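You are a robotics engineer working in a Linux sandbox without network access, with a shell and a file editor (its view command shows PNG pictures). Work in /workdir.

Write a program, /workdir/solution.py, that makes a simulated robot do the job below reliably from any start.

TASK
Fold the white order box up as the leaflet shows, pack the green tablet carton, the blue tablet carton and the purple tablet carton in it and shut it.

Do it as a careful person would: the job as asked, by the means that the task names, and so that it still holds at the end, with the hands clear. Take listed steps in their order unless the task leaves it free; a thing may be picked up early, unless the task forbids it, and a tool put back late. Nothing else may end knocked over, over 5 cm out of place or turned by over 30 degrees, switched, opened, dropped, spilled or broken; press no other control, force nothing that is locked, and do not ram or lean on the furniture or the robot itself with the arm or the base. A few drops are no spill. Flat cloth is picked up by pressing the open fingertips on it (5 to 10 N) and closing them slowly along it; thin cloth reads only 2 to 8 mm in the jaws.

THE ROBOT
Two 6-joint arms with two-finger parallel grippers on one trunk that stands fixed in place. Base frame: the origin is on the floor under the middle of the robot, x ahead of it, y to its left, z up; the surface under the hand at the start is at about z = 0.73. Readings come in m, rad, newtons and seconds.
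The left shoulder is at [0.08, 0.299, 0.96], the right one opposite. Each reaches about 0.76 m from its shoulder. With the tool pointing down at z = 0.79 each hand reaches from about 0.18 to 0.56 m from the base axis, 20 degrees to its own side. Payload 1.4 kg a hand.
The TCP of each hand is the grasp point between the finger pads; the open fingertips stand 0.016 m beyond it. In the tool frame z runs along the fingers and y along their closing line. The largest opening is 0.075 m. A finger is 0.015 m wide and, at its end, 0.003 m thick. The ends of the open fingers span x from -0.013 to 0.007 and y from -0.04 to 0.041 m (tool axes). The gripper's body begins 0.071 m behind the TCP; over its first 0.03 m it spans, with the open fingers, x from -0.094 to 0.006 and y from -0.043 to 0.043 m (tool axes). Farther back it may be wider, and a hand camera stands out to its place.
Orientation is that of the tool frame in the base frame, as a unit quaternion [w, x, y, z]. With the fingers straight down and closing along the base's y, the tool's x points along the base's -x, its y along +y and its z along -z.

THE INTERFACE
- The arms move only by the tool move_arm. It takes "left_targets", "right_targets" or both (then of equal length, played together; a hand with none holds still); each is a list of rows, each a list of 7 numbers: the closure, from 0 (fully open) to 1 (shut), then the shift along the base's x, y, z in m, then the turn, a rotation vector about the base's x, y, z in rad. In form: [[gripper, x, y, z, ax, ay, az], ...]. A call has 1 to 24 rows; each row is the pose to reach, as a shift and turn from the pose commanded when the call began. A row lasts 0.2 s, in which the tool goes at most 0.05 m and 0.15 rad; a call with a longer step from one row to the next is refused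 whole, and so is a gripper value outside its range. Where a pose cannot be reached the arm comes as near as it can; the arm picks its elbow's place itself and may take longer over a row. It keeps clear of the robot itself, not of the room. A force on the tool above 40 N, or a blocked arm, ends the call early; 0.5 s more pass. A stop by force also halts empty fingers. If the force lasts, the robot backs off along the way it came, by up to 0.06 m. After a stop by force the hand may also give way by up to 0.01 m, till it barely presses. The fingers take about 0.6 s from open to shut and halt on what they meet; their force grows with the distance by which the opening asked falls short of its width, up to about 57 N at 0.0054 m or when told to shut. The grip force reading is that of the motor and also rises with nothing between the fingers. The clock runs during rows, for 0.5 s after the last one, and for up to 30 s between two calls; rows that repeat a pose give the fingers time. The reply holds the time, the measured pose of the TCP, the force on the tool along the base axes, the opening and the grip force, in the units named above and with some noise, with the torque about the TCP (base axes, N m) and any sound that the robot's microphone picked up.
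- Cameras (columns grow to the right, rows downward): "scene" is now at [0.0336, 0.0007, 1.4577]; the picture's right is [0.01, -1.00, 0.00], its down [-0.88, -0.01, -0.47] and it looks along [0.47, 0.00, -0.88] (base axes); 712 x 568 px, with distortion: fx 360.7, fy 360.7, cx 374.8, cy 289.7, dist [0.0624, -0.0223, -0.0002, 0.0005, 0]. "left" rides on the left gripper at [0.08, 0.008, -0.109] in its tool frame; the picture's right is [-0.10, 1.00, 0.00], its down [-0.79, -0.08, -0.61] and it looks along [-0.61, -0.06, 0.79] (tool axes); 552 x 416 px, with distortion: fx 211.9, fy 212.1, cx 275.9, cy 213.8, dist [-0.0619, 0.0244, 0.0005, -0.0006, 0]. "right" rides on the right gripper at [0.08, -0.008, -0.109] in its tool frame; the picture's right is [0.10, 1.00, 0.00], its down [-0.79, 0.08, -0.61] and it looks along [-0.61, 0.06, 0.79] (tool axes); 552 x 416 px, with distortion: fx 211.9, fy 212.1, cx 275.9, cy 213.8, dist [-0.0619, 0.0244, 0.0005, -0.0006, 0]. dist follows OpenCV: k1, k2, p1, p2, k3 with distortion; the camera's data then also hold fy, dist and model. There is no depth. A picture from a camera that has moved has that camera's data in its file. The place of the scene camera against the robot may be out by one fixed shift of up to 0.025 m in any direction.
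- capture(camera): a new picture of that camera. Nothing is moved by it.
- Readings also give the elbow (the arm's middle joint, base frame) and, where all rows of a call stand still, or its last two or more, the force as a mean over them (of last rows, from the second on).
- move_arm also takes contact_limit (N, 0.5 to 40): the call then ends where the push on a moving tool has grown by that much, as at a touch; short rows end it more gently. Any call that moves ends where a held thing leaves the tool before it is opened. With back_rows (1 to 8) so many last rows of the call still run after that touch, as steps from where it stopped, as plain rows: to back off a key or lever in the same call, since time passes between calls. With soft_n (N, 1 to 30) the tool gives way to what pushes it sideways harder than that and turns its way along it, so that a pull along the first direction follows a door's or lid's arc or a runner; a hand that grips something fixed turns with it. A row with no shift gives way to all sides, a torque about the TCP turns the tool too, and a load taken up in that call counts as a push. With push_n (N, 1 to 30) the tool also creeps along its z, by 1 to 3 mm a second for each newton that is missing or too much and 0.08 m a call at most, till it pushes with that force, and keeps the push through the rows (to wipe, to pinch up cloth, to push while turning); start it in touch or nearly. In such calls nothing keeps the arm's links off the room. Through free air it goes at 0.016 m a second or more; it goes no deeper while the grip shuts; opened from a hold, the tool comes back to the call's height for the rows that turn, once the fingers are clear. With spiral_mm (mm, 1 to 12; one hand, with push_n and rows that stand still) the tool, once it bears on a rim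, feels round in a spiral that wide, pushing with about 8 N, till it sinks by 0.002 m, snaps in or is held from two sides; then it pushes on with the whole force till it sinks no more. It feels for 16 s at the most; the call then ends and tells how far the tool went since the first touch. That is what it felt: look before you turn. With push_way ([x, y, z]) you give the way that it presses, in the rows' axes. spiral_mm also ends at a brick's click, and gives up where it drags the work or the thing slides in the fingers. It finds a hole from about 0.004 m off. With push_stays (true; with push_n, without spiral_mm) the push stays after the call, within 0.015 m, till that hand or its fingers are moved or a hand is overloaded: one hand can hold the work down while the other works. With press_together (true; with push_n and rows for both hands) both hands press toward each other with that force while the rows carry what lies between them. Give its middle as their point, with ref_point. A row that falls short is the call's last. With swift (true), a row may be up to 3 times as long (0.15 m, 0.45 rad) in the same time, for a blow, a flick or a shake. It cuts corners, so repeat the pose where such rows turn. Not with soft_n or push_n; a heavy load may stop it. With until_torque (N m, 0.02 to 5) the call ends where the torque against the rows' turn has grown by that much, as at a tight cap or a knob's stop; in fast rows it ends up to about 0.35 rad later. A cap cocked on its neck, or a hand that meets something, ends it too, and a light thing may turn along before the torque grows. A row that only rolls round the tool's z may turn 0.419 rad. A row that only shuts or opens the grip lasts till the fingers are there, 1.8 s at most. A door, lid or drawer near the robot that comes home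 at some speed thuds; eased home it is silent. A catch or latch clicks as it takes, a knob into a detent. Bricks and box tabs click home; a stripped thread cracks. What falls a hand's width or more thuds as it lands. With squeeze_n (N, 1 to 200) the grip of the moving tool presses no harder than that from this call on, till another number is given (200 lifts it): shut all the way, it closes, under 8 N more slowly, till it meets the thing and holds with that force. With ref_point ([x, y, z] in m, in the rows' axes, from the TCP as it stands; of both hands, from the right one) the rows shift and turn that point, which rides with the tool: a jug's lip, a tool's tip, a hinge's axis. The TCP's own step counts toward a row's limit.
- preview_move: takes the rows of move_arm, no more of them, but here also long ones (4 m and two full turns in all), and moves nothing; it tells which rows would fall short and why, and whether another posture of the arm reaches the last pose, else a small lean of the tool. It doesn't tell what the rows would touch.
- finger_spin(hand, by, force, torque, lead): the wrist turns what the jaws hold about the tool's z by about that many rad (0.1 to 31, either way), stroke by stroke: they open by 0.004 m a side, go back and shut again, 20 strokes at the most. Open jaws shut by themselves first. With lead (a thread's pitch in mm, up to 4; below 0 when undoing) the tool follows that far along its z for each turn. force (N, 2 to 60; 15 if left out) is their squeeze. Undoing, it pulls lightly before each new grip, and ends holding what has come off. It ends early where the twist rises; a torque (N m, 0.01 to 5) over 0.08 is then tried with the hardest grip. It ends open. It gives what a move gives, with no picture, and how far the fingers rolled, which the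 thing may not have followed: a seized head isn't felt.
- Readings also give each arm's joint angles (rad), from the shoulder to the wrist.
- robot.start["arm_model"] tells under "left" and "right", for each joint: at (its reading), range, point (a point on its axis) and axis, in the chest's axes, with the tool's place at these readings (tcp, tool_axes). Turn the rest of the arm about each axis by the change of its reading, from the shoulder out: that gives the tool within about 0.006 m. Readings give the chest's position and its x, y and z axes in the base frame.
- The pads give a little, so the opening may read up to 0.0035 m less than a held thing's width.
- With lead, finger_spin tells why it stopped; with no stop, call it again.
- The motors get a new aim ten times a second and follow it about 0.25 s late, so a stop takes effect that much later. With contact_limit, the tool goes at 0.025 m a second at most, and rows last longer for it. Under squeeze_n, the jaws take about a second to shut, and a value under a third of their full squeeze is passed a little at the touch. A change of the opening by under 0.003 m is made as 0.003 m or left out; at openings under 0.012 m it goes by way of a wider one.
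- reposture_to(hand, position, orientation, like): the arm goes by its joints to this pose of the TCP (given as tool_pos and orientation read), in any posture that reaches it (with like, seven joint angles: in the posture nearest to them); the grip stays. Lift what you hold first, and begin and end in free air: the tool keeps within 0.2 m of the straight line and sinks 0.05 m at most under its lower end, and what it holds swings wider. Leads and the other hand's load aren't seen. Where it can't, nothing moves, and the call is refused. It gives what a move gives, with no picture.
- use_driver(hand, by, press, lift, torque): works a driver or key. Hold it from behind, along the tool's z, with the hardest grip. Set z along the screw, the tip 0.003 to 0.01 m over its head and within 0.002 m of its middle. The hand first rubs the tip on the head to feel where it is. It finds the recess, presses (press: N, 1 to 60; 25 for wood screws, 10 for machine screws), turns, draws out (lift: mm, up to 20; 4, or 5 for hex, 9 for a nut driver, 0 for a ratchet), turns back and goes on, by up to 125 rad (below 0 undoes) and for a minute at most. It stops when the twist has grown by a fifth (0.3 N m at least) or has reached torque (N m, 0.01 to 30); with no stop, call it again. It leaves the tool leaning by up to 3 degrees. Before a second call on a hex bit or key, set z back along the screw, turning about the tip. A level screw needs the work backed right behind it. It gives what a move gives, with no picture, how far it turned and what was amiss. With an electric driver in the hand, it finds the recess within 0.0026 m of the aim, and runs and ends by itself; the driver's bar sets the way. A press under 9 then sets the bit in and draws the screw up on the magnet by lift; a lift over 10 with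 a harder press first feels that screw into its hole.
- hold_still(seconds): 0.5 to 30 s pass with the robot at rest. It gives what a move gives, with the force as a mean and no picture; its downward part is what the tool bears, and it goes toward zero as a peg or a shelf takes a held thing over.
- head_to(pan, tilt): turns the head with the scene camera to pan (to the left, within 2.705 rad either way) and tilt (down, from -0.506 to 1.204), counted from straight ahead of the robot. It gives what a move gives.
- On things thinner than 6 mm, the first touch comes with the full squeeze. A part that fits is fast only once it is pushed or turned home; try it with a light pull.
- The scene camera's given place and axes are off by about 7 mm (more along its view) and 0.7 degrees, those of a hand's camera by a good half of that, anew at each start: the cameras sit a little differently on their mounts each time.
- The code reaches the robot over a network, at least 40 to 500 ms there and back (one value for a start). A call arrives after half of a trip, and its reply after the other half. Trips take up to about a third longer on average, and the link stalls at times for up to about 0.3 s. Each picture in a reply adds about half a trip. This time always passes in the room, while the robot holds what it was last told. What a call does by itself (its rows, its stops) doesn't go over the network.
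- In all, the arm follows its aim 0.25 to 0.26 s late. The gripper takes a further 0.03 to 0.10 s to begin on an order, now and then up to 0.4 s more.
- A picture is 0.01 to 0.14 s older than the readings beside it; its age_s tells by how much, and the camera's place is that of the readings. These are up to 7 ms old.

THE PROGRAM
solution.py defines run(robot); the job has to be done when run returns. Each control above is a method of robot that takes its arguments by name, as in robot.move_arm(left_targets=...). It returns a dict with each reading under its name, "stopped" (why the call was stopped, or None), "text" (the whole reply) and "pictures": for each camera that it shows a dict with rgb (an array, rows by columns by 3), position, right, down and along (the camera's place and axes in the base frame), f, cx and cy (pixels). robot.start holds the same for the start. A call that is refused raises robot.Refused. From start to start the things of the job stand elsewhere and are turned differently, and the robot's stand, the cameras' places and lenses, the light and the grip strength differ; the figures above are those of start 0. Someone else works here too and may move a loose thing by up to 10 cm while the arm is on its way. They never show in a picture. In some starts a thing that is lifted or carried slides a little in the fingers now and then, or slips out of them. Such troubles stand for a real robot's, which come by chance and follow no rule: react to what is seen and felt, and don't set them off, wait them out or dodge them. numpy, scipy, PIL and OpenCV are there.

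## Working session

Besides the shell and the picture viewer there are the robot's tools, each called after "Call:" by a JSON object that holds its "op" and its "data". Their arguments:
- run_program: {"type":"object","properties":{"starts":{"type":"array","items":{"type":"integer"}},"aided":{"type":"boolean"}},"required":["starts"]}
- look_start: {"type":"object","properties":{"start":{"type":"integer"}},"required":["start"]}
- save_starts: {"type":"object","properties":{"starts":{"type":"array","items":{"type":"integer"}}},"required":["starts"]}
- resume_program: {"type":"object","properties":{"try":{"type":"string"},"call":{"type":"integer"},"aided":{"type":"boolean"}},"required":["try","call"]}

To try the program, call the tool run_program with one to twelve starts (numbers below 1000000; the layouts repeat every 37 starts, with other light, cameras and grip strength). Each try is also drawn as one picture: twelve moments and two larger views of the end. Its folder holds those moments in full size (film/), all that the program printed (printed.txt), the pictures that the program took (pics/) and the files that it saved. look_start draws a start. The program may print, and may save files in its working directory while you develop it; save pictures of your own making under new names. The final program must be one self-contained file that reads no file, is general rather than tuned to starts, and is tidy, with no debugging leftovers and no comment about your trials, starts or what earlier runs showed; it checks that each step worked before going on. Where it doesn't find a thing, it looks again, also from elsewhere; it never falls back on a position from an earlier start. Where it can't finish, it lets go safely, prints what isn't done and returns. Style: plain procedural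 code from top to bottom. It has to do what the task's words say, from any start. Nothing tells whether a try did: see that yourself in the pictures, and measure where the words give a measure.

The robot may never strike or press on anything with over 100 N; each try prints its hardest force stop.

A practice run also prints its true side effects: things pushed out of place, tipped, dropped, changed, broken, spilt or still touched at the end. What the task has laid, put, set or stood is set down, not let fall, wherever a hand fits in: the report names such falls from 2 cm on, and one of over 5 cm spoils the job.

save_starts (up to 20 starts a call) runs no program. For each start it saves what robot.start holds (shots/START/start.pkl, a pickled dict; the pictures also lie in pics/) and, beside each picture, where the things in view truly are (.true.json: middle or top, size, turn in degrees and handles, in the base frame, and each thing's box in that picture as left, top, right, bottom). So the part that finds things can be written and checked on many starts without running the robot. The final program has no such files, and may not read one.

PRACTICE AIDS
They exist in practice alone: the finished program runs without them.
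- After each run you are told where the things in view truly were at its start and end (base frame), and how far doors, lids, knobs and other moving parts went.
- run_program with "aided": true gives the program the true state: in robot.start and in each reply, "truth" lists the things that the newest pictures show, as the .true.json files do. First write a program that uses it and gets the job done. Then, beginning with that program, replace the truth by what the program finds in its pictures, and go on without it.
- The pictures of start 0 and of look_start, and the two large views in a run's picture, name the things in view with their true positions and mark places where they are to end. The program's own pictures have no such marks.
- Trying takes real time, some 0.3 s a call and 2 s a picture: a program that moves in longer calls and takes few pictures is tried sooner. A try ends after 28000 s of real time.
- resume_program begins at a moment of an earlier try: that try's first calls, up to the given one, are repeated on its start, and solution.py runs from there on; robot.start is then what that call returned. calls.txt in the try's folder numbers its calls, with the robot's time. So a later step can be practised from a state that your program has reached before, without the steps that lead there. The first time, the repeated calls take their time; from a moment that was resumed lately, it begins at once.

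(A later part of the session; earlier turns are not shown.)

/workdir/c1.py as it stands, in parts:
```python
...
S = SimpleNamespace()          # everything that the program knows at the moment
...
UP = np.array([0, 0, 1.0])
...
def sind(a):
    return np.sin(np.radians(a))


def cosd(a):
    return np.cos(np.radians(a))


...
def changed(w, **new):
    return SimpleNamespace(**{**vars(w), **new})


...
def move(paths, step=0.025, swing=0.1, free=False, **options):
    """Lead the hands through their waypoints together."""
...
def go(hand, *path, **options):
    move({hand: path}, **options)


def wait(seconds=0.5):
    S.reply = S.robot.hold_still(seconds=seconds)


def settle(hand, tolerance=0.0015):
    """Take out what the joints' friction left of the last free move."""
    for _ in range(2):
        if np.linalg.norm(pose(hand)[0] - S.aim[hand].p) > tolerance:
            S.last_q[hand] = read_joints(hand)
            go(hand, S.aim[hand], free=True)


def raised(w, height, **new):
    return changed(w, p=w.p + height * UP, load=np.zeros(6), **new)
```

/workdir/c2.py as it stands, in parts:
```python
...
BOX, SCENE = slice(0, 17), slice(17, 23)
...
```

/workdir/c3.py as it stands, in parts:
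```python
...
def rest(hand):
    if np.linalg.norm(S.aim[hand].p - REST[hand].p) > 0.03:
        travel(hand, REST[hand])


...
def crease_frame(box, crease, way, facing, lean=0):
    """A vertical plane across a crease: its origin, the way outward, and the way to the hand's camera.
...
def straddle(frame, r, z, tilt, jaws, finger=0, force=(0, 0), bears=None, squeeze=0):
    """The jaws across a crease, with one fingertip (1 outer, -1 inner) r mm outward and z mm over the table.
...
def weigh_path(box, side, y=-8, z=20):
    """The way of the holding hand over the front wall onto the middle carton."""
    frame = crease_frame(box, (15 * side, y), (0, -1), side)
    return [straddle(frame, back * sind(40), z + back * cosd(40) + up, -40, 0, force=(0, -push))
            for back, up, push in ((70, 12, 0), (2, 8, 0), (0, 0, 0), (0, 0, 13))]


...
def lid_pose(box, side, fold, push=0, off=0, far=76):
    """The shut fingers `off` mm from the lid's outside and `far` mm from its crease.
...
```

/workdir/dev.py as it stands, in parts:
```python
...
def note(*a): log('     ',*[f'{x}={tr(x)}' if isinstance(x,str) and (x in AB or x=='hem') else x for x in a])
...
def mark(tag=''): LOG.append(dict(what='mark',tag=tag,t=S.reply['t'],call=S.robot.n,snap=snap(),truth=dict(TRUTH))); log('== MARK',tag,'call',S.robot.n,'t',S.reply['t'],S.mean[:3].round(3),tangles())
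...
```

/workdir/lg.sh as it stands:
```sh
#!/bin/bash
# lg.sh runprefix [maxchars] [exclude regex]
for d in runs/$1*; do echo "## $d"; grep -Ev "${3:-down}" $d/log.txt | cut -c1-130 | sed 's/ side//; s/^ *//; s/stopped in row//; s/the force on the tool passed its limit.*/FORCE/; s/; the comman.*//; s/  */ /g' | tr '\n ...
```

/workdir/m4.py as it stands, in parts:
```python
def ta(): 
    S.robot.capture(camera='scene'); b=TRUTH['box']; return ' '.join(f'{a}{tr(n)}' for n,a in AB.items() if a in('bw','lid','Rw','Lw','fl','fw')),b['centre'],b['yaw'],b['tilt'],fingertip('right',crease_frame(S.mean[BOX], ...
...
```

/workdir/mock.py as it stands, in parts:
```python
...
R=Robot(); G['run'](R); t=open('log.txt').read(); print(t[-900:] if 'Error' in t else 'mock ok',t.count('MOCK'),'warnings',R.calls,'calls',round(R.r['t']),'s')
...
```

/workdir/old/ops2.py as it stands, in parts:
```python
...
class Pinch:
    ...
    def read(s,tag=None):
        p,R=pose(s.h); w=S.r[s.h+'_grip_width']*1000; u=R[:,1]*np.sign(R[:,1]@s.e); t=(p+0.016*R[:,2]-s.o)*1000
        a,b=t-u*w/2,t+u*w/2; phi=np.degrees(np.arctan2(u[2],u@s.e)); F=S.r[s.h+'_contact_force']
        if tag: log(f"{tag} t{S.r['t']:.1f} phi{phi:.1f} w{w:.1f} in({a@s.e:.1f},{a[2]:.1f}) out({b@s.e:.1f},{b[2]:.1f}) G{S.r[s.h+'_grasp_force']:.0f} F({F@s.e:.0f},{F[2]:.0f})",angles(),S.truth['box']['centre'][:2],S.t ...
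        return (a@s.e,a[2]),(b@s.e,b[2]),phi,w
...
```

```bash
cd /workdir && cat c3.py dev.py m4.py m2.py
```

```text
# ---------------------------------------------------------------- getting about

REST = {hand: waypoint(np.array([0.27, 0.38 * s, 0.91]), about(UP, 15 * s) @ DOWN, OPEN) for hand, s in zip(HANDS, (1, -1))}


def travel(hand, goal, clear=0.83):
    """Bring a free hand to the goal: up until the fingertips are at the height `clear`, across and down."""
    def lifted(w):
        w = raised(w, max(0, clear - (w.p + w.R @ TIP)[2]))
        nearer = w.p + np.outer(np.arange(0, 0.3, 0.02), (SHOULDER[hand] - w.p) * [1, 1, 0])
        q = joints_for(hand, nearer, w.R[None])
        return np.clip(q[np.argmax(np.minimum(joint_margin(q), 0.1))], JOINT_LOW + 0.06, JOINT_HIGH - 0.06)

    start, end = lifted(S.aim[hand]), lifted(goal)
    path = []
    for share in np.linspace(0, 1, 2 + int(abs(end - start).max() / 0.13)):
        p, R = pose_for(hand, start + (end - start) * share)[:2]
        path.append(changed(raised(goal, 0), p=p, R=R, jaws=goal.jaws if share else S.aim[hand].jaws))
    go(hand, *path, goal, step=0.04, swing=0.14, free=True, squeeze_n=200)


def rest(hand):
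    if np.linalg.norm(S.aim[hand].p - REST[hand].p) > 0.03:
        travel(hand, REST[hand])


def let_go(hand):
    """After a halt: open the jaws where they are and draw the hand back along its fingers."""
    for _ in range(3):
        try:
            forget_aim(hand)
            here = changed(S.aim[hand], jaws=min(opening(hand) + 25, OPEN) if opening(hand) > 2 else 0)
            go(hand, here, here, changed(here, p=here.p + 0.015 * UP - 0.035 * here.R[:, 2]), squeeze_n=200)
            return
        except Halted:
            pass


def on_box(box, x, y, z):
    """The point that lies x, y mm from the middle of the box's floor and z mm over the table."""
    return np.array([box[0], box[1], TABLE]) + about(UP, box[2]) @ np.array([x, y, z]) / 1000


def tool_axes(z, x):
    x = x - z * (x @ z)
    x = x / np.linalg.norm(x)
    return np.stack([x, np.cross(z, x), z], 1)


def crease_frame(box, crease, way, facing, lean=0):
    """A vertical plane across a crease: its origin, the way outward, and the way to the hand's camera.

    With a lean, the fingers point that many degrees toward the camera's side.
    """
    out = about(UP, box[2]) @ np.array([*way, 0])
    along = facing * np.cross(UP, out)
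    return SimpleNamespace(origin=on_box(box, *crease, 0), out=out, along=along, down=sind(lean) * along - cosd(lean) * UP)


def straddle(frame, r, z, tilt, jaws, finger=0, force=(0, 0), bears=None, squeeze=0):
    """The jaws across a crease, with one fingertip (1 outer, -1 inner) r mm outward and z mm over the table.

    A positive tilt leans the hand inward. The force (outward, up) acts on that fingertip, or at `bears`
    between the two; the jaws are told to shut by `squeeze` mm more than they can.
    """
    R = tool_axes(sind(tilt) * frame.out + cosd(tilt) * frame.down, frame.along)
    half = R[:, 1] * np.sign(R[:, 1] @ frame.out) * jaws / 2000
    middle = frame.origin + (r * frame.out + z * UP) / 1000 - finger * half
    lever = (finger if bears is None else bears) * half
    return waypoint(middle + lever, R, jaws - squeeze, force[0] * frame.out + force[1] * UP, TIP + lever @ R)


def fingertip(hand, frame, finger):
    """Where one fingertip is in a crease's plane (mm outward, mm up)."""
    p, R = pose(hand)
    tip = p + R @ TIP + finger * R[:, 1] * np.sign(R[:, 1] @ frame.out) * opening(hand) / 2000 - frame.origin
    return np.array([tip @ frame.out, tip[2]]) * 1000


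def tilt_now(hand, frame):
    return np.degrees(np.arcsin(pose(hand)[1][:, 2] @ frame.out))


# ---------------------------------------------------------------- folding a flap with one hand

# crease, way outward, width (mm), the angle to fold it to, and the angle that it has to keep
FLAPS = {
    'right side': ((86.5, 0), (1, 0), 40.7, 150, 66),
    'left side': ((-86.5, 0), (-1, 0), 40.7, 150, 66),
    'hem': ((0, -101), (0, -1), 41.2, 158, 55),
    'right lid wing': ((82, 159), (1, 0), 33, 180, 84),
    'left lid wing': ((-82, 159), (-1, 0), 33, 180, 84),
    'lid flap': ((0, 200.6), (0, 1), 32.7, 180, 84),
}
PRESS = 17.0


def flap_angle(name):
    return angle('wall top') + angle('inner wall') if name == 'hem' else angle(name)


def flap_frame(box, name, facing):
    (x, y), way = FLAPS[name][:2]
    return crease_frame(box, (x + 18 * facing * (name == 'hem'), y), way, facing)


def over_flap(box, name, facing):
    return straddle(flap_frame(box, name, facing), 10, 62, 0, OPEN)


def pinch_flap(hand, name, facing):
    """One stroke: the inner finger holds the card down while the outer one takes the flap's edge up."""
    width, final = FLAPS[name][2:4]
    frame = flap_frame(S.mean[BOX], name, facing)
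    start = max(flap_angle(name), 0)
    flat = width * sind(start) < 8
    inner = -min(69 - width * cosd(start), width + 9, 36 if name == 'hem' else 99)
    level = -2.5 if flat else 0
    go(hand, straddle(frame, inner, 11, level, OPEN, -1), free=True, squeeze_n=200)
    settle(hand)
    go(hand, straddle(frame, inner, 3, level, OPEN, -1),
       straddle(frame, inner, 3, level, OPEN, -1, (0, -PRESS), 0.1 if flat else -1), step=0.005)
    inner, height = fingertip(hand, frame, -1)
    note('down', round(inner, 1), round(height, 1), 'outer', fingertip(hand, frame, 1).round(1), 'tilt', round(tilt_now(hand, frame), 1))
    force = (-4, -PRESS)
    path = []
    if flat:
        level = tilt_now(hand, frame) - 0.3
        span = width * cosd(start) - inner
        path = [straddle(frame, inner, height, level, span, -1, force, -0.5, 7)] * 4
    depth = max(width * sind(start) - 3, 1)
    top = np.clip(np.degrees(np.arcsin(np.clip((width * sind(55) - depth) / -inner, 0, 1))), 28, 40)
    for i, tilt in enumerate(np.linspace(level, top, 7)[1:]):
        reach = -inner - (0.6 * i if flat else 0)
        lead = np.degrees(np.arcsin(min(1, (depth + reach * sind(tilt)) / width)))
        span = width * cosd(lead) + reach * cosd(tilt)
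        path.append(straddle(frame, -reach, height, tilt, span, -1, force, squeeze=7 if flat else 3))
    go(hand, *path, swing=0.14, squeeze_n=22 if flat else 12)
    note('tilted', name, 'top', round(top), 'lead', round(lead), round(opening(hand)), round(span), fingertip(hand, frame, -1).round(1))
    if lead > 50:
        over = min(final, 158)
        flush = -inner * cosd(top) + 1.5
        last = (1.5 + 1.5 * cosd(over) - inner * sind(over)) / sind(over - top)
        for jaws, squeeze in ((flush, 16), (last, 28)):
            go(hand, *[straddle(frame, inner, height, top, w, -1, force)
                       for w in np.linspace(opening(hand), jaws, 2 + int(abs(opening(hand) - jaws) / 4))[1:]], squeeze_n=squeeze)
            note('closed', name, round(opening(hand)), round(jaws), fingertip(hand, frame, -1).round(1))
        if final > over:
            last = max(last, 18)
            low = np.degrees(np.arcsin(3 / last))
            go(hand, *[straddle(frame, inner, height, low, last, -1, (0, -PRESS), 0.2)] * 2)
            note('flattened', name, fingertip(hand, frame, -1).round(1), fingertip(hand, frame, 1).round(1))
        for _ in range(getattr(S,'dwell',0)):
            wait(4); note('dwell', name)
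        if final > over:
            go(hand, straddle(frame, inner, height, top, last, -1, (0, -PRESS)))
    inner = fingertip(hand, frame, -1)[0]
    go(hand, *[straddle(frame, inner, height, top, w, -1, (0, -PRESS)) for w in np.linspace(opening(hand), OPEN, 5)[1:]],
       straddle(frame, inner, height, 10, OPEN, -1, (0, -PRESS)), squeeze_n=200)
    inner = fingertip(hand, frame, -1)[0]
    go(hand, straddle(frame, inner, height, 10, OPEN, -1), straddle(frame, inner, 25, 10, OPEN, -1))
    loosen(0.004, 1.5)


def fold_flap(hand, name, facing):
    travel(hand, over_flap(S.mean[BOX], name, facing))
    look(hand)
    for _ in range(8):
        try:
            pinch_flap(hand, name, facing)
        except Halted:
            let_go(hand)
            loosen(0.01, 3)
        go(hand, over_flap(S.mean[BOX], name, facing), free=True)
        look(hand, {name: (0, 105)})
        if flap_angle(name) >= FLAPS[name][4]:
            return


# ---------------------------------------------------------------- moving the box by a wall

WALLS = {'right side': ((86.5, 0), (1, 0)), 'left side': ((-86.5, 0), (-1, 0)), 'front wall': ((0, -53), (0, -1))}


def wall_grip(box, name, facing, z, jaws, r=0):
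    return straddle(crease_frame(box, *WALLS[name], facing), r, z, 0, jaws)


def between(box, goal, share):
    return box[:3] + (goal[:3] - box[:3]) * share


def slide_box(hand, name, facing, goal):
    """Take the box by a standing wall and slide it to the goal (x, y, turn)."""
    lean = 40 * cosd(angle(name)) / 2
    travel(hand, wall_grip(S.mean[BOX], name, facing, 60, OPEN, lean))
    look(hand)
    box = S.mean[BOX].copy()
    go(hand, wall_grip(box, name, facing, 60, 45, lean), wall_grip(box, name, facing, 17, 45, lean), free=True)
    go(hand, wall_grip(box, name, facing, 17, 0), squeeze_n=40)
    wait(1)
    note('gripped', name, opening(hand))
    goal = box[:3] if goal is None else goal
    count = 1 + int(max(abs(goal[2] - box[2]) / 6, np.linalg.norm(goal[:2] - box[:2]) / 0.015))
    go(hand, *[wall_grip(between(box, goal, k / count), name, facing, 18, 0) for k in range(1, count + 1)],
       wall_grip(goal, name, facing, 17, 0))
    go(hand, *[wall_grip(goal, name, facing, 17, 45, lean)] * 3, wall_grip(goal, name, facing, 60, 45, lean),
       wall_grip(goal, name, facing, 60, OPEN, lean), squeeze_n=200)
    expect(slice(0, 3), goal, [0.006, 0.006, 3])
    look(hand)


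# ---------------------------------------------------------------- ears and front, with one hand holding the floor down

def hold_path(box, end, side):
    """The way of the holding hand onto the floor at one end (1 back, -1 front); its camera is at that side (1 right)."""
    frame = crease_frame(box, (15 * side, 0), (0, end), -side * end)
    return [straddle(frame, 45, 60, -35, 0), straddle(frame, 27, 14, -35, 0), straddle(frame, 25, 4, -35, 0),
            straddle(frame, 25, 4, -35, 0, force=(0, -17))]


def hold_down(hand, end, side):
    travel(hand, changed(hold_path(S.mean[BOX], end, side)[0], jaws=OPEN))
    look(hand)
    path = hold_path(S.mean[BOX], end, side)
    go(hand, path[0], path[0], path[1], free=True)
    go(hand, *path[2:], step=0.005)
    loosen(0.002, 0.7)


def lift_off(hand, end, side):
    go(hand, *hold_path(S.mean[BOX], end, side)[2::-1])
    go(hand, raised(S.aim[hand], 0.04))
    loosen(0.003, 1)


def ear_name(end, which):
    return ('right ' if which > 0 else 'left ') + ('back' if end > 0 else 'front') + ' ear'


def ear_pose(box, end, which, fold, z=3, press=0, wide=0):
    """One fingertip is the pivot on the flat card while the other is behind the ear (end: 1 back, which: 1 right)."""
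    pivot = np.array([which * 35, end * 83])
    behind = 1.5 + 4 * (fold > 60) + wide
    push = np.array([which * (86.5 - 34 * sind(fold) + behind * cosd(fold)), end * (53.3 + 34 * cosd(fold) + behind * sind(fold))])
    span = np.linalg.norm(push - pivot)
    way = about(UP, which * end * np.degrees(np.arcsin(6 / span)))[:2, :2] @ (push - pivot) / span
    frame = crease_frame(box, pivot, way, -which * end)
    return straddle(frame, 0, z, 5 if fold < 20 else 3, min(np.sqrt(span ** 2 - 36), OPEN), -1, (0, -press))


def fold_ear(hand, end, which):
    name = ear_name(end, which)
    travel(hand, ear_pose(S.mean[BOX], end, which, 0, 55, wide=25))
    look(hand)
    box = S.mean[BOX]
    go(hand, ear_pose(box, end, which, 0, 55, wide=25), ear_pose(box, end, which, 0, 11, wide=25), free=True)
    go(hand, ear_pose(box, end, which, 0, wide=25), ear_pose(box, end, which, 0, 3, 14, wide=25), step=0.005)
    for fold in (0, 30, 60, 90, 120, 140, 160):
        go(hand, ear_pose(box, end, which, fold - 15, 3, 14), ear_pose(box, end, which, fold, 3, 14), step=0.005, swing=0.06)
        note(fold, name, PANELS[name][0], round(opening(hand)))
    go(hand, *[ear_pose(box, end, which, fold, 3, 14) for fold in (140, 120, 100, 80)], ear_pose(box, end, which, 70),
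       ear_pose(box, end, which, 70, 55), ear_pose(box, end, which, 0, 55, wide=25))
    loosen(0.003, 1.5)
    look(hand, {name: (0, 105)})


def front_frame(box, side):
    return crease_frame(box, (12 * side, -56.5), (0, -1), side)


def raise_pose(box, side, fold, jaws, back=17, pull=0):
    """The jaws round the standing hem, `back` mm from its foot, with the front wall folded by so much."""
    tilt = -20 + 0.55 * fold
    return straddle(front_frame(box, side), 41 * cosd(fold) - back * sind(tilt), 1.5 + 41 * sind(fold) + back * cosd(tilt),
                    tilt, jaws, force=(-pull * sind(fold), pull * cosd(fold)))


def tuck_path(box, side):
    """The outer finger pushes the front wall upright while the inner one rolls the hem down inside it."""
    frame = front_frame(box, side)
    return [straddle(frame, r, z, tilt, jaws, 1, force, bears) for r, z, tilt, jaws, bears, *force in (
        (82, 50, -60, OPEN, 0, 0, 0), (80, 17, -60, 45, 0, 0, 0), (45, 16, -60, 45, -1, -2, 0), (26, 17, -60, 45, -1, -3, 0),
        (14, 20, -60, 45, 0.5, -5, 1), (5, 22, -59, 45, 1, -7, 0), (4.5, 22, -45, 44, 0, -5, -2), (4.5, 22, -30, 39, -1, -2, -6),
        (4.5, 22, -14, 33, -1, -2, -9), (4, 21, 0, 24, -1, -4, -6), (3, 18, 0, 13, 0, -6, -3))]


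def follow(hand, path, exact=0):
    """Go through the waypoints one by one, each time adding to the next what the soft arm lacked at the last.

    The first `exact` of them are gone to again while the hand is more than a few millimetres off.
    """
    offset = np.zeros(3)
    for i, w in enumerate(path):
        for _ in range(3 if i < exact else 1):
            go(hand, changed(w, p=w.p + offset), step=0.012)
            lack = w.p - pose(hand)[0]
            note((lack * 1000).round(), round(opening(hand)), np.round(S.reply[hand+'_contact_force']), tangles())
            offset = np.clip(offset + 0.6 * lack, -0.012, 0.012)
            if np.linalg.norm(lack) < 0.0035:
                break
            S.last_q[hand] = read_joints(hand)


def raise_front(hand, side):
    travel(hand, raise_pose(S.mean[BOX], side, 0, OPEN, 70))
    look(hand)
    box = S.mean[BOX]
    go(hand, raise_pose(box, side, 0, 45, 70), raise_pose(box, side, 0, 45, 20), free=True)
    go(hand, raise_pose(box, side, 0, 0, 20), squeeze_n=40)
    wait(1)
    note('gripped hem', opening(hand))
    follow(hand, [raise_pose(box, side, fold, 0, 20, 4.5) for fold in (20, 45, 65)])
    go(hand, raise_pose(box, side, 30, 0, 20), *[raise_pose(box, side, 30, 45, 20)] * 3, raise_pose(box, side, 30, OPEN, 70), squeeze_n=200)
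    go(hand, tuck_path(box, side)[0])
    look(hand, {'front wall': (0, 70)})


def tuck_front(hand, side):
    path = tuck_path(S.mean[BOX], side)
    go(hand, path[0], changed(path[0], jaws=45), path[1], free=True)
    follow(hand, path[1:], 6)
    mark('rolled')
    last = S.aim[hand]
    go(hand, *[changed(last, jaws=0)] * 4, squeeze_n=40)
    note(round(opening(hand)), tangles())
    mark('pinched')
    go(hand, *[raised(last, 0, jaws=40)] * 3, raised(last, 0.055, jaws=40), raised(last, 0.055, jaws=OPEN), squeeze_n=200)
    note(tangles())




# ---------------------------------------------------------------- the lid, with one hand holding the box down

def weigh_path(box, side, y=-8, z=20):
    """The way of the holding hand over the front wall onto the middle carton."""
    frame = crease_frame(box, (15 * side, y), (0, -1), side)
    return [straddle(frame, back * sind(40), z + back * cosd(40) + up, -40, 0, force=(0, -push))
            for back, up, push in ((70, 12, 0), (2, 8, 0), (0, 0, 0), (0, 0, 13))]


def wing_pose(box, which, fold, jaws, above=0, pull=0):
    """The jaws round a standing wing (1 right), with the back wall folded by so much."""
    frame = crease_frame(box, (which * 81, 56.5 + 104 * cosd(fold) - 21 * sind(fold)), (which, 0), which)
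    w = straddle(frame, 0, 104 * sind(fold) + 21 * cosd(fold) - 10 + above, 0, jaws)
    return waypoint(w.p, w.R, jaws, pull * (cosd(fold) * UP - sind(fold) * frame.along), np.zeros(3))


def lid_pose(box, side, fold, push=0, off=0, far=76):
    """The shut fingers `off` mm from the lid's outside and `far` mm from its crease.

    `fold` is the angle of lid and back wall together.
    """
    wall, off = min(fold, 90), off + 3.5
    r = 41 * cosd(wall) + far * cosd(fold) + off * sind(fold)
    z = 1.5 + 41 * sind(wall) + far * sind(fold) - off * cosd(fold)
    way = fold + np.interp(fold, (60, 100, 140, 180), (0, 25, 25, -10))
    return straddle(crease_frame(box, (0, 56.5), (0, 1), side), r, z, np.interp(fold, (45, 90, 135, 180), (-58, -45, -25, -15)), 0,
                    force=(-push * sind(way), push * cosd(way)))
import sys, pickle, time, traceback
np.set_printoptions(precision=4,suppress=True,linewidth=200)
OUT=open('log.txt','w'); LOG=[]; TRUTH={}; RESUME=None
#RES
AB=dict(zip(NAMES[1:],'Rs Ls Rfe Lfe Rbe Lbe fw wt iw bw lid Rw Lw fl'.split()))
def log(*a): print(*a,file=OUT,flush=True)
def tr(n): return tr('wall top')+tr('inner wall') if n=='hem' else round(TRUTH[n]['now']) if n in TRUTH else 0
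def tangles(): return ' '.join(f'{a}{tr(n)}' for n,a in AB.items() if abs(tr(n))>1)
def note(*a): log('     ',*[f'{x}={tr(x)}' if isinstance(x,str) and (x in AB or x=='hem') else x for x in a])
def snap(): return pickle.dumps({k:(v if k!='mount_score' else {h:np.float16(x-x.max()) for h,x in v.items()}) for k,v in vars(S).items() if k not in('robot','reply')})
def mark(tag=''): LOG.append(dict(what='mark',tag=tag,t=S.reply['t'],call=S.robot.n,snap=snap(),truth=dict(TRUTH))); log('== MARK',tag,'call',S.robot.n,'t',S.reply['t'],S.mean[:3].round(3),tangles())
class Spy:
    def __init__(s,r): s.r=r; s.start=r.start; s.Refused=r.Refused; s.n=0; s.last=None; s.take(r.start)
    def take(s,r):
        for t in r.get('truth') or []: TRUTH[t['name'].replace('white order box','').strip() or 'box']=t
    def __getattr__(s,name):
        def call(**k):
            r=getattr(s.r,name)(**k); s.n+=1; s.take(r)
            LOG.append(dict(what=name,call=s.n,args=k,tr={n:tr(n) for n in AB},**{a:b for a,b in r.items() if a not in('pictures','truth')}))
            if name=='move_arm':
                extra=[l[:150] for l in r['text'].split('\n') if not l.startswith(('stops so far','stopped','t:','left_','right_','chest','head','left joints','right joints'))]
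                msg=((r['stopped'] or '')[:90],extra)
                if (msg[0] or extra) and str(msg)[:50]!=s.last: log('   !!',s.n,r['t'],*msg)
                s.last=str(msg)[:50]
            return r
        return call
_cf=command_for
def command_for(hand,w):
    q=joints_for(hand,w.p,w.R)-joint_error(hand)
    if joint_margin(q)<0 and getattr(Spy,'warned',-99)<S.robot.n-15: Spy.warned=S.robot.n; log('   RANGE',S.robot.n,hand,q.round(2))
    return _cf(hand,w)
_look=look
def look(camera,*a,**k):
    pre=(S.mean.copy(),S.cov.copy()); v=_look(camera,*a,**k); b=TRUTH.get('box')
    err='' if not b else 'err %s'%np.r_[(S.mean[:2]-b['centre'][:2])*1000,wrap(S.mean[2]-b['yaw'])].round()
    log('  look',S.robot.n,camera[0],'q%.2f'%S.quality,err or S.mean[:3].round(3),' '.join(f'{s}{angle(n):.0f}'+(f'/{tr(n)}' if b and abs(angle(n)-tr(n))>3 else '') for n,s in AB.items() if max(abs(angle(n)),abs(tr(n)))>2))
    LOG.append(dict(what='look',call=S.robot.n,camera=camera,a=a,k=k,pre=pre,post=S.mean.copy(),q=S.quality,view=v and {x:getattr(v,x) for x in('at','R','pivot')},mount=dict(S.mount),truth=dict(TRUTH)))
    return v
def run(robot):
    wake(Spy(robot))
    if RESUME:
        d=pickle.loads(RESUME[0]); d['mount_score']={h:np.float64(x) for h,x in d['mount_score'].items()}; vars(S).update(d); S.robot.n=RESUME[1]; TRUTH.update({**RESUME[2],**TRUTH})
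    try: main(RESUME and RESUME[3])
    except Exception: log('Error '+' < '.join(f'{f.name}:{f.lineno}' for f in traceback.extract_tb(sys.exc_info()[2])[::-1])+' '+repr(sys.exc_info()[1])[:200])
    finally: log('END',S.reply['t'],tangles()); pickle.dump(LOG,open('log.pkl','wb'))
def ta(): 
    S.robot.capture(camera='scene'); b=TRUTH['box']; return ' '.join(f'{a}{tr(n)}' for n,a in AB.items() if a in('bw','lid','Rw','Lw','fl','fw')),b['centre'],b['yaw'],b['tilt'],fingertip('right',crease_frame(S.mean[BOX],(0,56.5),(0,1),-1),0).round(),fingertip('left',crease_frame(S.mean[BOX],(0,0),(0,1),-1),0).round()
def main(tag):
    H,W='left','right'; hp=lambda:weigh_path(S.mean[BOX],1,-6,20)
    if tag=='flap2':
        c=np.array([.303+.004,.261+.002,-142+180]); g=lambda c,z,j,x=0,f=1:straddle(crease_frame(c,(x,0),(0,1),f),0,z,0,j)
        travel(H,g(c,60,OPEN)); go(H,g(c,5,OPEN),free=True); go(H,g(c,5,0),squeeze_n=25); wait(1); note('carton',opening(H))
        go(H,g(c,70,0)); pl=lambda z,j:straddle(crease_frame(S.mean[BOX],(0,2),(1,0),-1),0,z,0,j)
        go(H,pl(70,0)); go(H,pl(10,0),changed(pl(7,0))); go(H,*[pl(7,50)]*2,pl(70,50),squeeze_n=200)
        travel(H,changed(hp()[0],jaws=OPEN)); look(H); note(TRUTH['green tablet carton']); mark('packed'); tag='packed'
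    if tag=='packed':
        p=hp()
        go(H,p[0],p[0],p[1],free=True); go(H,*p[2:],step=.005); note(*ta())
        travel(W,wing_pose(S.mean[BOX],1,0,OPEN,50)); look(W); box=S.mean[BOX]
        go(W,wing_pose(box,1,0,30,50),wing_pose(box,1,0,30),free=True)
        go(W,wing_pose(box,1,0,0),squeeze_n=20); wait(1); note('wing',opening(W))
        go(W,*[wing_pose(box,1,f,0,pull=2.5) for f in range(12,73,12)]); note(*ta())
        wait(6)
        go(W,wing_pose(box,1,55,0),wing_pose(box,1,40,0),*[wing_pose(box,1,40,30)]*3,wing_pose(box,1,40,30,50),wing_pose(box,1,40,OPEN,50),squeeze_n=200)
        look(W,{'back wall':(10,70)}); mark('lifted'); tag='lifted'
    if tag=='lifted':
        box=S.mean[BOX]; f=angle('back wall')
        travel(W,lid_pose(box,-1,f,0,15,125),.87)
        go(W,lid_pose(box,-1,f,0,12),free=True)
        go(W,*[lid_pose(box,-1,f,2 if f<110 else 3) for f in range(50,121,10)]); note(*ta())
        for f in (128,135,142):
            go(W,lid_pose(box,-1,f,3.5)); note(f,*ta())
        mark('over'); tag='over'
    if tag=='over':
        box=S.mean[BOX]; p=hp()
        go(H,p[2]); note('eased',*ta())
        go(H,changed(p[0],p=p[0].p-.007*UP)); go(H,changed(p[0],p=p[0].p-.05*p[0].R[:,2])); note('out',*ta()); rest(H)
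        for f in (150,160):
            go(W,lid_pose(box,-1,f-5,3),lid_pose(box,-1,f,3)); note(f,*ta())
        mark('alone')
        for f in (170,180):
            go(W,lid_pose(box,-1,f,4)); note(f,*ta())
        go(W,lid_pose(box,-1,180,12)); note(*ta()); mark('pressed')
        wait(8)
        go(W,lid_pose(box,-1,180),lid_pose(box,-1,180,off=60)); note(*ta()); wait(2); note(*ta())
def main(tag):
    if not tag:
        for h in HANDS: rest(h)
        S.reply=S.robot.head_to(pan=0,tilt=1.05)
        expect(slice(0,3),[.4,0,0],[.3,.3,180]); look('scene',reach=.25,turns=range(-180,180,4))
        for h in HANDS: picture(h)
        fold_flap('left','left side',1); rest('left'); fold_flap('right','right side',-1); rest('right'); mark('sides'); tag='sides'
    if tag=='sides':
        slide_box('right','right side',-1,np.array([.36,.01,-97])); rest('right'); S.dwell=1
        slide_box('left','right side',-1,np.array([.37,.08,-180]))
        for which in(1,-1): fold_ear('left',1,which)
        rest('left'); mark('back ears'); tag='back ears'
    if tag=='back ears':
        slide_box('right','right side',1,np.array([.37,-.07,-180]))
        for which in(1,-1): fold_ear('right',-1,which)
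        mark('front ears'); tag='front ears'
    if tag=='front ears':
        for n in('left side','right side'): expect(FOLD[n],66,4)
        loosen(.008,2); S.dwell=1; S.lag['right']=np.array([[0, f] for f in (0.004, 0.02, 0.014, 0.018, 0.012, 0.012)])
        slide_box('right','right side',1,np.array([.35,-.10,-180])); expect(FOLD['right side'],82,2)
        fold_flap('right','hem',1); mark('hem'); tag='hem'
    if tag=='hem':
        slide_box('right','left side',-1,None); expect(FOLD['left side'],82,2)
        slide_box('right','right side',1,np.array([.39,0,-180])); expect(FOLD['right side'],82,2)
        hold_down('right',1,1); mark('held'); tag='held'
    if tag=='held':
        raise_front('left',1); mark('raised'); tag='raised'
    if tag=='raised':
        log(S.lag['left'].T); tuck_front('left',1); lift_off('right',1,1); mark('front')
        rest('right'); rest('left'); look('scene')
```

Call:
{"op": "resume_program", "data": {"try": "047_start4", "call": 583, "aided": true}}

```text
start 4: the program ran to its end; ended at 958 s after 57 calls; force stops 0; side effects: order box lid is still touched; picture: runs/053_start4/film.png
truly, at the start (base frame, m): white order box middle [0.359, 0.01, 0.731], turned -93.0 degrees; green tablet carton middle [0.303, 0.261, 0.738], turned -142.0 degrees; white order box inside top [0.361, 0.01, 0.733], turned -93.0 degrees; blue tablet carton middle [0.516, 0.186, 0.738], turned -15.0 degrees; purple tablet carton middle [0.472, -0.189, 0.738], turned 132.0 degrees; white order box right front ear middle [0.275, -0.093, 0.731], turned to -0.0 degrees (shut 90.0, open 0.0); white order box right side middle [0.354, -0.097, 0.731], turned to 0.0 degrees (shut 90.0, open 0.0); white order box right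 back ear middle [0.43, -0.1, 0.731], turned to 0.0 degrees (shut 90.0, open 0.0); white order box front wall middle [0.282, 0.014, 0.731], turned to -0.0 degrees (shut 90.0, open 0.0); white order box wall top middle [0.258, 0.015, 0.731], turned to -0.0 degrees (shut 90.0, open 0.0); white order box inner wall middle [0.234, 0.016, 0.731], turned to 0.0 degrees (shut 90.0, open 0.0); white order box back wall middle [0.436, 0.006, 0.731], turned to -0.0 degrees (shut 90.0, open 0.0); white order box left front ear middle [0.286, 0.121, 0.731], turned to -0.0 degrees (shut 90.0, open 0.0); white order box left side middle [0.364, 0.117, 0.731], turned to 0.0 degrees (shut 90.0, open 0.0); white order box right lid wing middle [0.506, -0.094, 0.731], turned to 0.0 degrees (shut 90.0, open 0.0); white order box lid middle [0.508, 0.003, 0.731], turned to -0.0 degrees (shut 90.0, open 0.0)
truly, at the end (base frame, m): white order box middle [0.361, 0.073, 0.731], turned 179.0 degrees; green tablet carton middle [0.367, 0.068, 0.741], turned 88.0 degrees; white order box inside top [0.361, 0.071, 0.733], turned 179.0 degrees; blue tablet carton middle [0.516, 0.186, 0.738], turned -15.0 degrees; purple tablet carton middle [0.501, -0.303, 0.738], turned 171.0 degrees; white order box lid flap middle [0.362, 0.079, 0.835], turned to 101.6 degrees (shut 90.0, open 0.0); white order box lid middle [0.36, 0.035, 0.809], turned to 62.0 degrees (shut 90.0, open 0.0); white order box left lid wing middle [0.443, 0.046, 0.801], turned to 88.8 degrees (shut 90.0, open 0.0); white order box right lid wing middle [0.279, 0.05, 0.801], turned to 89.3 degrees (shut 90.0, open 0.0); white order box back wall middle [0.36, 0.009, 0.751], turned to 68.7 degrees (shut 90.0, open 0.0);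 white order box wall top middle [0.363, 0.127, 0.773], turned to 86.1 degrees (shut 90.0, open 0.0); white order box left back ear middle [0.423, 0.018, 0.752], turned to 87.9 degrees (shut 90.0, open 0.0); white order box right back ear middle [0.297, 0.021, 0.752], turned to 88.0 degrees (shut 90.0, open 0.0); white order box inner wall middle [0.363, 0.123, 0.753], turned to 92.9 degrees (shut 90.0, open 0.0); white order box front wall middle [0.363, 0.13, 0.752], turned to 89.3 degrees (shut 90.0, open 0.0); white order box left side middle [0.448, 0.071, 0.752], turned to 89.6 degrees (shut 90.0, open 0.0)
truly, parts that move: white order box right front ear turns from 90 (shut) to 0 (open) degrees: -0 at the start, -0 to 89.5 on the way, 89.5 at the end; white order box right side turns from 90 (shut) to 0 (open) degrees: 0 at the start, 0 to 88.8 on the way, 88.8 at the end; white order box right back ear turns from 90 (shut) to 0 (open) degrees: 0 at the start, 0 to 90.1 on the way, 88 at the end; white order box front wall turns from 90 (shut) to 0 (open) degrees: -0 at the start, -0 to 89.3 on the way, 89.3 at the end; white order box wall top turns from 90 (shut) to 0 (open) degrees: -0 at the start, -0 to 86.1 on the way, 86.1 at the end; white order box inner wall turns from 90 (shut) to 0 (open) degrees: 0 at the start, 0 to 93 on the way, 92.9 at the end; white order box back wall turns from 90 (shut) to 0 (open) degrees: -0 at the start, -0.1 to 90.6 on the way, 68.7 at the end; white order box left front ear turns from 90 (shut) to 0 (open) degrees: -0 at the start, -0 to 89.5 on the way, 89.5 at the end
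```

```bash
cd /workdir && ./lg.sh 053 4500 'down' | sed 's/Rs[89][0-9/]* Ls[89][0-9/]* //g; s/Rfe[0-9/]* Lfe[0-9/]* //g'; ls runs/053_start4/film
```

```text
## runs/053_start4
carton 38.6|look 594 l q0.76 err [6. 3. 0.] Rbe90 Lbe88 fw92 wt84 iw92 Rw92 Lw92/89 fl105|{'name': 'green tablet carton', 'centre': [0.369, 0.032, 0.742], 'size': [0.072, 0.04, 0.017], 'yaw': 91.0, 'tilt': 0, 'foot|== MARK packed call 594 t 896.5 [ 0.368 0.04 -178.656] Rbe87 Lbe87 fw89 wt86 iw93 Rw91 Lw89 fl102|fw89 bw0 lid0 Rw91 Lw89 fl102 [0.362, 0.037, 0.731] -179.0 0 [155. 62.] [-6. 17.]|look 600 r q0.87 err [7. 3. 0.] Rbe90 Lbe88 fw92 wt84 iw92 Rw93 Lw92/89 fl106/102|wing 2.5|fw89 bw68 lid-11 Rw89 Lw89 fl103 [0.361, 0.039, 0.731] 180.0 0 [32. 90.] [-7. 17.]|look 609 r q0.84 err [7. 1. 1.] Rbe90 Lbe88 fw92 wt84 iw93 bw34 lid0/-11 Rw93/89 Lw92/89 fl106|== MARK lifted call 609 t 922.8 [ 0.368 0.04 -179.121] Rbe88 Lbe88 fw89 wt86 iw93 bw33 lid-11 Rw89 Lw8|fw89 bw91 lid28 Rw89 Lw89 fl103 [0.361, 0.039, 0.731] 180.0 0 [-41. 114.] [-7. 17.]|128 fw89 bw91 lid34 Rw89 Lw89 fl103 [0.361, 0.039, 0.731] 180.0 0 [-48. 107.] [-7. 17.]|135 fw89 bw91 lid41 Rw89 Lw89 fl103 [0.361, 0.039, 0.731] 180.0 0 [-53. 101.] [-7. 17.]|142 fw89 bw91 lid42 Rw89 Lw89 fl103 [0.361, 0.039, 0.731] 180.0 0 [-54. 99.] [-7. 17.]|== MARK over call 619 t 933.5 [ 0.368 0.04 -179.121] Rbe90 Lbe88 fw89 wt86 iw93 bw91 lid42 Rw89 Lw89 f|eased fw89 bw91 lid42 Rw89 Lw89 fl102 [0.361, 0.039, 0.731] 180.0 0 [-54. 99.] [-6. 20.]|out fw89 bw91 lid45 Rw89 Lw89 fl101 [0.36, 0.04, 0.731] 180.0 0 [-54. 94.] [-83. 119.]|150 fw89 bw91 lid54 Rw89 Lw89 fl101 [0.36, 0.04, 0.731] 180.0 0 [-62. 85.] [-339. 178.]|160 fw89 bw91 lid66 Rw89 Lw89 fl101 [0.36, 0.04, 0.731] 180.0 0 [-70. 72.] [-339. 178.]|== MARK alone call 629 t 942.6 [ 0.368 0.04 -179.121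] Rbe90 Lbe90 fw89 wt86 iw93 bw91 lid66 Rw89 Lw89 |170 fw89 bw91 lid78 Rw89 Lw89 fl101 [0.36, 0.04, 0.731] 180.0 0 [-75. 58.] [-339. 178.]|180 fw89 bw91 lid87 Rw89 Lw89 fl101 [0.36, 0.04, 0.731] 180.0 0 [-76. 47.] [-339. 178.]|fw89 bw91 lid94 Rw89 Lw89 fl101 [0.36, 0.04, 0.731] 180.0 0 [-76. 39.] [-339. 178.]|== MARK pressed call 635 t 945.5 [ 0.368 0.04 -179.121] Rbe90 Lbe90 fw89 wt86 iw93 bw91 lid94 Rw89 Lw8|fw89 bw70 lid62 Rw89 Lw89 fl102 [0.362, 0.073, 0.731] 179.0 0 [-77. 105.] [-340. 178.]|fw89 bw69 lid62 Rw89 Lw89 fl102 [0.361, 0.073, 0.731] 179.0 0 [-75. 106.] [-340. 178.]|END 958.4 Rbe88 Lbe88 fw89 wt86 iw93 bw69 lid62 Rw89 Lw89 fl102|
00_875s.png
01_900s.png
02_931s.png
03_932s.png
04_934s.png
05_935s.png
06_942s.png
07_943s.png
08_945s.png
09_946s.png
10_958s.png
11_958s.png
```

View /workdir/runs/053_start4/film.png

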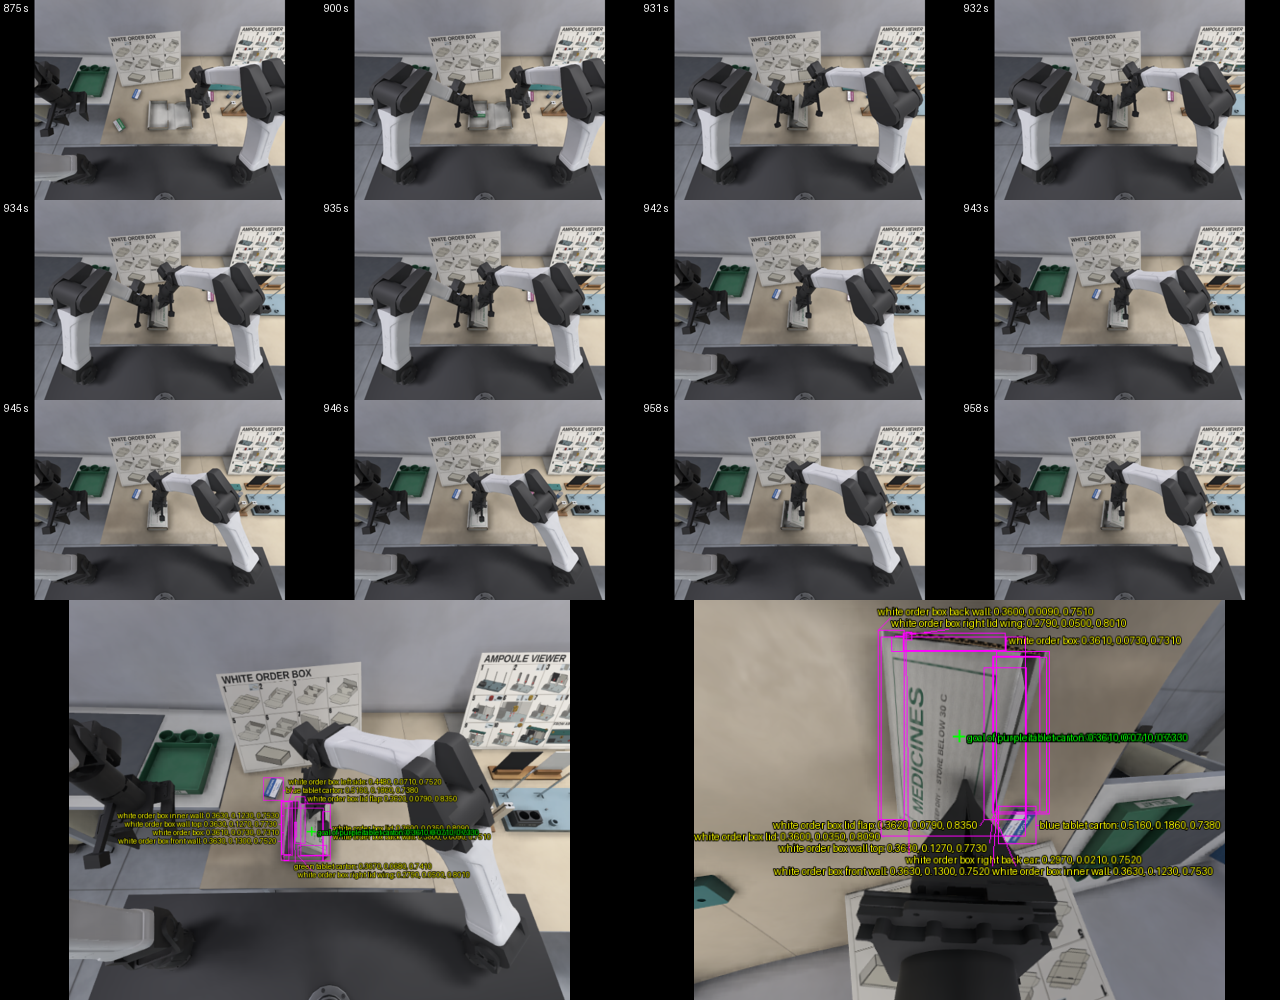

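```bash
cd /workdir
cat mk.py mock.py lg.sh fe.py; grep MARK runs/045_start4/log.txt | cut -c1-200
cat >> c3.py <<'E'


def cradle_pose(box, side, fold, push=0, stop=0, off=0):
    """One fingertip on the lid, which is folded by so much, and the other behind the back wall."""
    rear = np.array([1.5 + off, 29])
    line = rear - [-58 * sind(fold) + 2 * cosd(fold), 42.6 + 58 * cosd(fold) + 2 * sind(fold)]
    return straddle(crease_frame(box, (0, 56.5), (0, 1), side), *rear, np.degrees(np.arctan2(line[1], line[0])),
                    np.linalg.norm(line), 1, (-stop - push * cosd(fold), -push * sind(fold)), 0)


def flap_pose(box, side, fold, bend, push=0, off=0, far=20):
    """The shut fingers on the outside of the lid's flap, with the lid folded and the flap bent by so much."""
    way, off = fold + bend, off + 3.5
    return straddle(crease_frame(box, (0, 56.5), (0, 1), side), -103 * sind(fold) - far * sind(way) + off * cosd(way),
                    42.6 + 103 * cosd(fold) + far * cosd(way) + off * sind(way), 50, 0, force=(-push * cosd(way), -push * sind(way)))
E
python3 - <<'E'
s=open('m4.py').read()
s=s.replace("if tag=='flap2':","if tag in('flap2','flap'):").replace("weigh_path(S.mean[BOX],1,-6,20)","weigh_path(S.mean[BOX],1,-10,20)")
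i=s.index("        for f in (128,135,142):")
s=s[:i]+'''        for f in (128,135):
            go(W,lid_pose(box,-1,f,3.5)); note(f,*ta())
        mark('over'); tag='over'
    if tag=='over':
        box=S.mean[BOX]; p=hp()
        go(H,p[2]); go(H,changed(p[0],p=p[0].p-.007*UP),changed(p[0],p=p[0].p-.03*p[0].R[:,2])); note('out',*ta())
        go(W,lid_pose(box,-1,145,3),lid_pose(box,-1,150,3,far=62)); note(*ta())
        go(W,cradle_pose(box,-1,62,3,off=8),cradle_pose(box,-1,62,3,off=8),cradle_pose(box,-1,62,3),step=.008); note('cradle',*ta())
        mark('cradle'); tag='cradle'
    if tag=='cradle':
        box=S.mean[BOX]; b=84
        go(H,flap_pose(box,-1,62,b,off=30),flap_pose(box,-1,62,b,off=8),free=True); settle(H); note(*ta())
        for L,b,f in((62,b,2),(62,100,5),(63,115,7),(70,115,7),(78,108,7)):
            move({H:[flap_pose(box,-1,L,b,f)],W:[cradle_pose(box,-1,L,3+f/3,f*.9)]},step=.008); note(L,b,*ta())
        mark('in')
        move({H:[flap_pose(box,-1,78,100),flap_pose(box,-1,78,100,off=40)],W:[cradle_pose(box,-1,80,5),cradle_pose(box,-1,80,5)]}); note('away',*ta())
        go(W,cradle_pose(box,-1,90,8,off=3)); note(*ta())
        go(W,cradle_pose(box,-1,90,15,off=3)); note(*ta()); mark('pressed')
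        wait(8)
        go(W,cradle_pose(box,-1,90,off=6)); note(*ta()); go(W,raised(S.aim[W],.07)); note(*ta()); wait(10); note(*ta())
        rest(H); rest(W); note(*ta())
'''
open('m4.py','w').write(s)
E
python3 mk.py m4.py 045 flap && python3 mock.py 4 | tail -20 | cut -c1-200
```

```text
import sys,pickle,py_compile,glob
# mk.py main.py [try marktag] -> builds solution.py (dev); with try+tag embeds the state at that mark and prints the call number
s=''.join(open(f).read() for f in sorted(glob.glob('c[0-9].py'))+['dev.py',sys.argv[1]])
if len(sys.argv)>2:
    d=glob.glob('runs/'+sys.argv[2]+'*')[0]; m=[r for r in pickle.load(open(d+'/log.pkl','rb')) if r['what']=='mark' and r['tag']==sys.argv[3]][-1]
    s=s.replace('#RES','RESUME='+repr((m['snap'],m['call'],m['truth'],m['tag']))); print('resume',d,'call',m['call'],'t',m['t'],[l.strip()[:60] for l in open(d+'/calls.txt') if l.split()[0].strip(':.')==str(m['call'])])
open('solution.py','w').write(s); py_compile.compile('solution.py',doraise=True)
# dry run of solution.py on a kinematic stand-in (vision replaced by a guess): catches errors, refused rows, unreachable poses
import sys,pickle,json,glob,os,numpy as np
from scipy.spatial.transform import Rotation as Rot
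n=sys.argv[1]; st=pickle.load(open(f'shots/{n}/start.pkl','rb')); tr={}
for f in glob.glob(f'shots/{n}/pics/*.true.json'):
    for t in json.load(open(f))['things']: tr[t['name']]=t
st['truth']=list(tr.values())
class Robot:
    class Refused(Exception): pass
    start=st; r=dict(st); calls=0
    def __init__(s): s.cmd={h:(np.array(st[h+'_tool_pos']),Rot.from_quat(np.roll(st[h+'_orientation'],-1))) for h in('left','right')}; s.first=True
    def move_arm(s,**k):
        S=G['S']; s.r=dict(s.r,stopped=None,text='t:'); s.calls+=1
        for h in('left','right'):
            rows=k.get(h+'_targets')
            if not rows: continue
            A=np.vstack([np.zeros(7),rows]); assert len(rows)<=24 and A[:,0].min()>=0 and A[:,0].max()<=1 and np.isfinite(A).all()
            assert np.linalg.norm(np.diff(A[:,1:4],axis=0),axis=1).max()<=.05,'long step'
            assert (Rot.from_rotvec(A[1:,4:])*Rot.from_rotvec(A[:-1,4:]).inv()).magnitude().max()<=.15,'long turn'
            q=S.last_q[h]; p,R=G['pose_for'](h,q)[:2]
            if G['joint_margin'](q)<0.03: G['log']('MOCK out of range',h,q.round(2))
            s.r[h+'_tool_pos']=list(p); s.r[h+'_orientation']=list(np.roll(Rot.from_matrix(R).as_quat(),1)); s.r[h+'_grip_width']=.075*(1-A[-1,0]); s.r[h+'_grasp_force']=10; n=len(rows)
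        s.r['t']=round(s.r['t']+n*.2+.7,1); return s.r
    def capture(s,camera): return dict(pictures=st['pictures'])
    def hold_still(s,seconds): return s.r
    def head_to(s,**k): return s.r
def fake(camera,unsure=None,reach=.03,turns=None):
    S=G['S']; S.quality=1
    if reach>.2: b=tr['white order box']; S.mean[:3]=[*b['centre'][:2],b['yaw']]
    for name,(lo,hi) in (unsure or {}).items():
        d=G['fold_direction'](name); now=S.mean[:17]@(d>0); S.mean[:17]+=d*(min(now+(18 if now<15 and hi>100 and 'ear' not in name else 70),hi,90)-now)
    return None if 0 else G['SimpleNamespace'](at=0,R=0,pivot=0)
os.makedirs('/tmp/mock',exist_ok=True); os.chdir('/tmp/mock'); G={}; exec(compile(open('/workdir/solution.py').read(),'solution.py','exec'),G); G['_look']=fake; G['picture']=lambda c:None
if G['RESUME']: G['RESUME']=(G['RESUME'][0],0,{},G['RESUME'][3])
R=Robot(); G['run'](R); t=open('log.txt').read(); print(t[-900:] if 'Error' in t else 'mock ok',t.count('MOCK'),'warnings',R.calls,'calls',round(R.r['t']),'s')
print('\n'.join([l[:100] for l in t.split('\n') if 'MOCK' in l or 'MARK' in l][:14]))
#!/bin/bash
# lg.sh runprefix [maxchars] [exclude regex]
for d in runs/$1*; do echo "## $d"; grep -Ev "${3:-down}" $d/log.txt | cut -c1-130 | sed 's/ side//; s/^ *//; s/stopped in row//; s/the force on the tool passed its limit.*/FORCE/; s/; the comman.*//; s/  */ /g' | tr '\n' '|' | tail -c ${2:-3000}; echo; done
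import glob
for f in sorted(glob.glob('/workdir/c[0-3].py')): exec(open(f).read())
np.set_printoptions(precision=2,suppress=True,linewidth=200)
O=np.zeros(3)
def placed(path,boxes):
    T=about(UP,boxes[:,2])
    return np.einsum('nij,kj->nki',T,np.array([w.p for w in path]))+(boxes*[1,1,0])[:,None], T[:,None]@np.array([w.R for w in path]), np.array([w.jaws for w in path])
def comfort(hand,path,boxes):
    p,R,j=placed(path,boxes); m=joint_margin(joints_for(hand,p,R)).min(1)
    c,r=spheres(hand,p,R,40); plate=np.maximum(c[...,0]-r-.17,c[...,2]-r-.89).min((1,2))
    return np.minimum(m,.1+plate*5)
def show(fn,xs=np.arange(.30,.53,.03),ys=np.arange(.18,-.19,-.06),yaws=np.arange(-180,180,15)):
    G=np.stack(np.meshgrid(xs,ys,yaws,indexing='ij'),-1); m=fn(G.reshape(-1,3)).reshape(G.shape[:3])
    print('     '+' '.join('%9.2f'%y for y in ys))
    for i in range(len(xs))[::-1]: print('%.2f '%xs[i]+' '.join('%4d:%4.2f'%(yaws[m[i,j].argmax()],m[i,j].max()) if m[i,j].max()>.05 else '    .    ' for j in range(len(ys))))
== MARK wings call 520 t 771.8 [   0.375    0.005 -179.908] Rs89 Ls89 Rfe90 Lfe90 Rbe88 Lbe88 fw89 wt86 iw93 Rw91 Lw89
== MARK flap call 564 t 845.8 [   0.369    0.035 -179.106] Rs89 Ls89 Rfe90 Lfe90 Rbe87 Lbe88 fw89 wt86 iw93 Rw91 Lw89 fl84
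resume runs/045_start4 call 564 t 845.8 ['564 845.8 s capture']
mock ok 0 warnings 37 calls 71 s
== MARK packed call 9 t 19.2 [   0.369    0.035 -179.106] 
== MARK lifted call 20 t 34.3 [   0.369    0.035 -179.106] 
== MARK over call 28 t 44.2 [   0.369    0.035 -179.106] 
== MARK cradle call 35 t 50.4 [   0.369    0.035 -179.106] 
== MARK in call 47 t 56.6 [   0.369    0.035 -179.106] 
== MARK pressed call 53 t 60.3 [   0.369    0.035 -179.106] 
```

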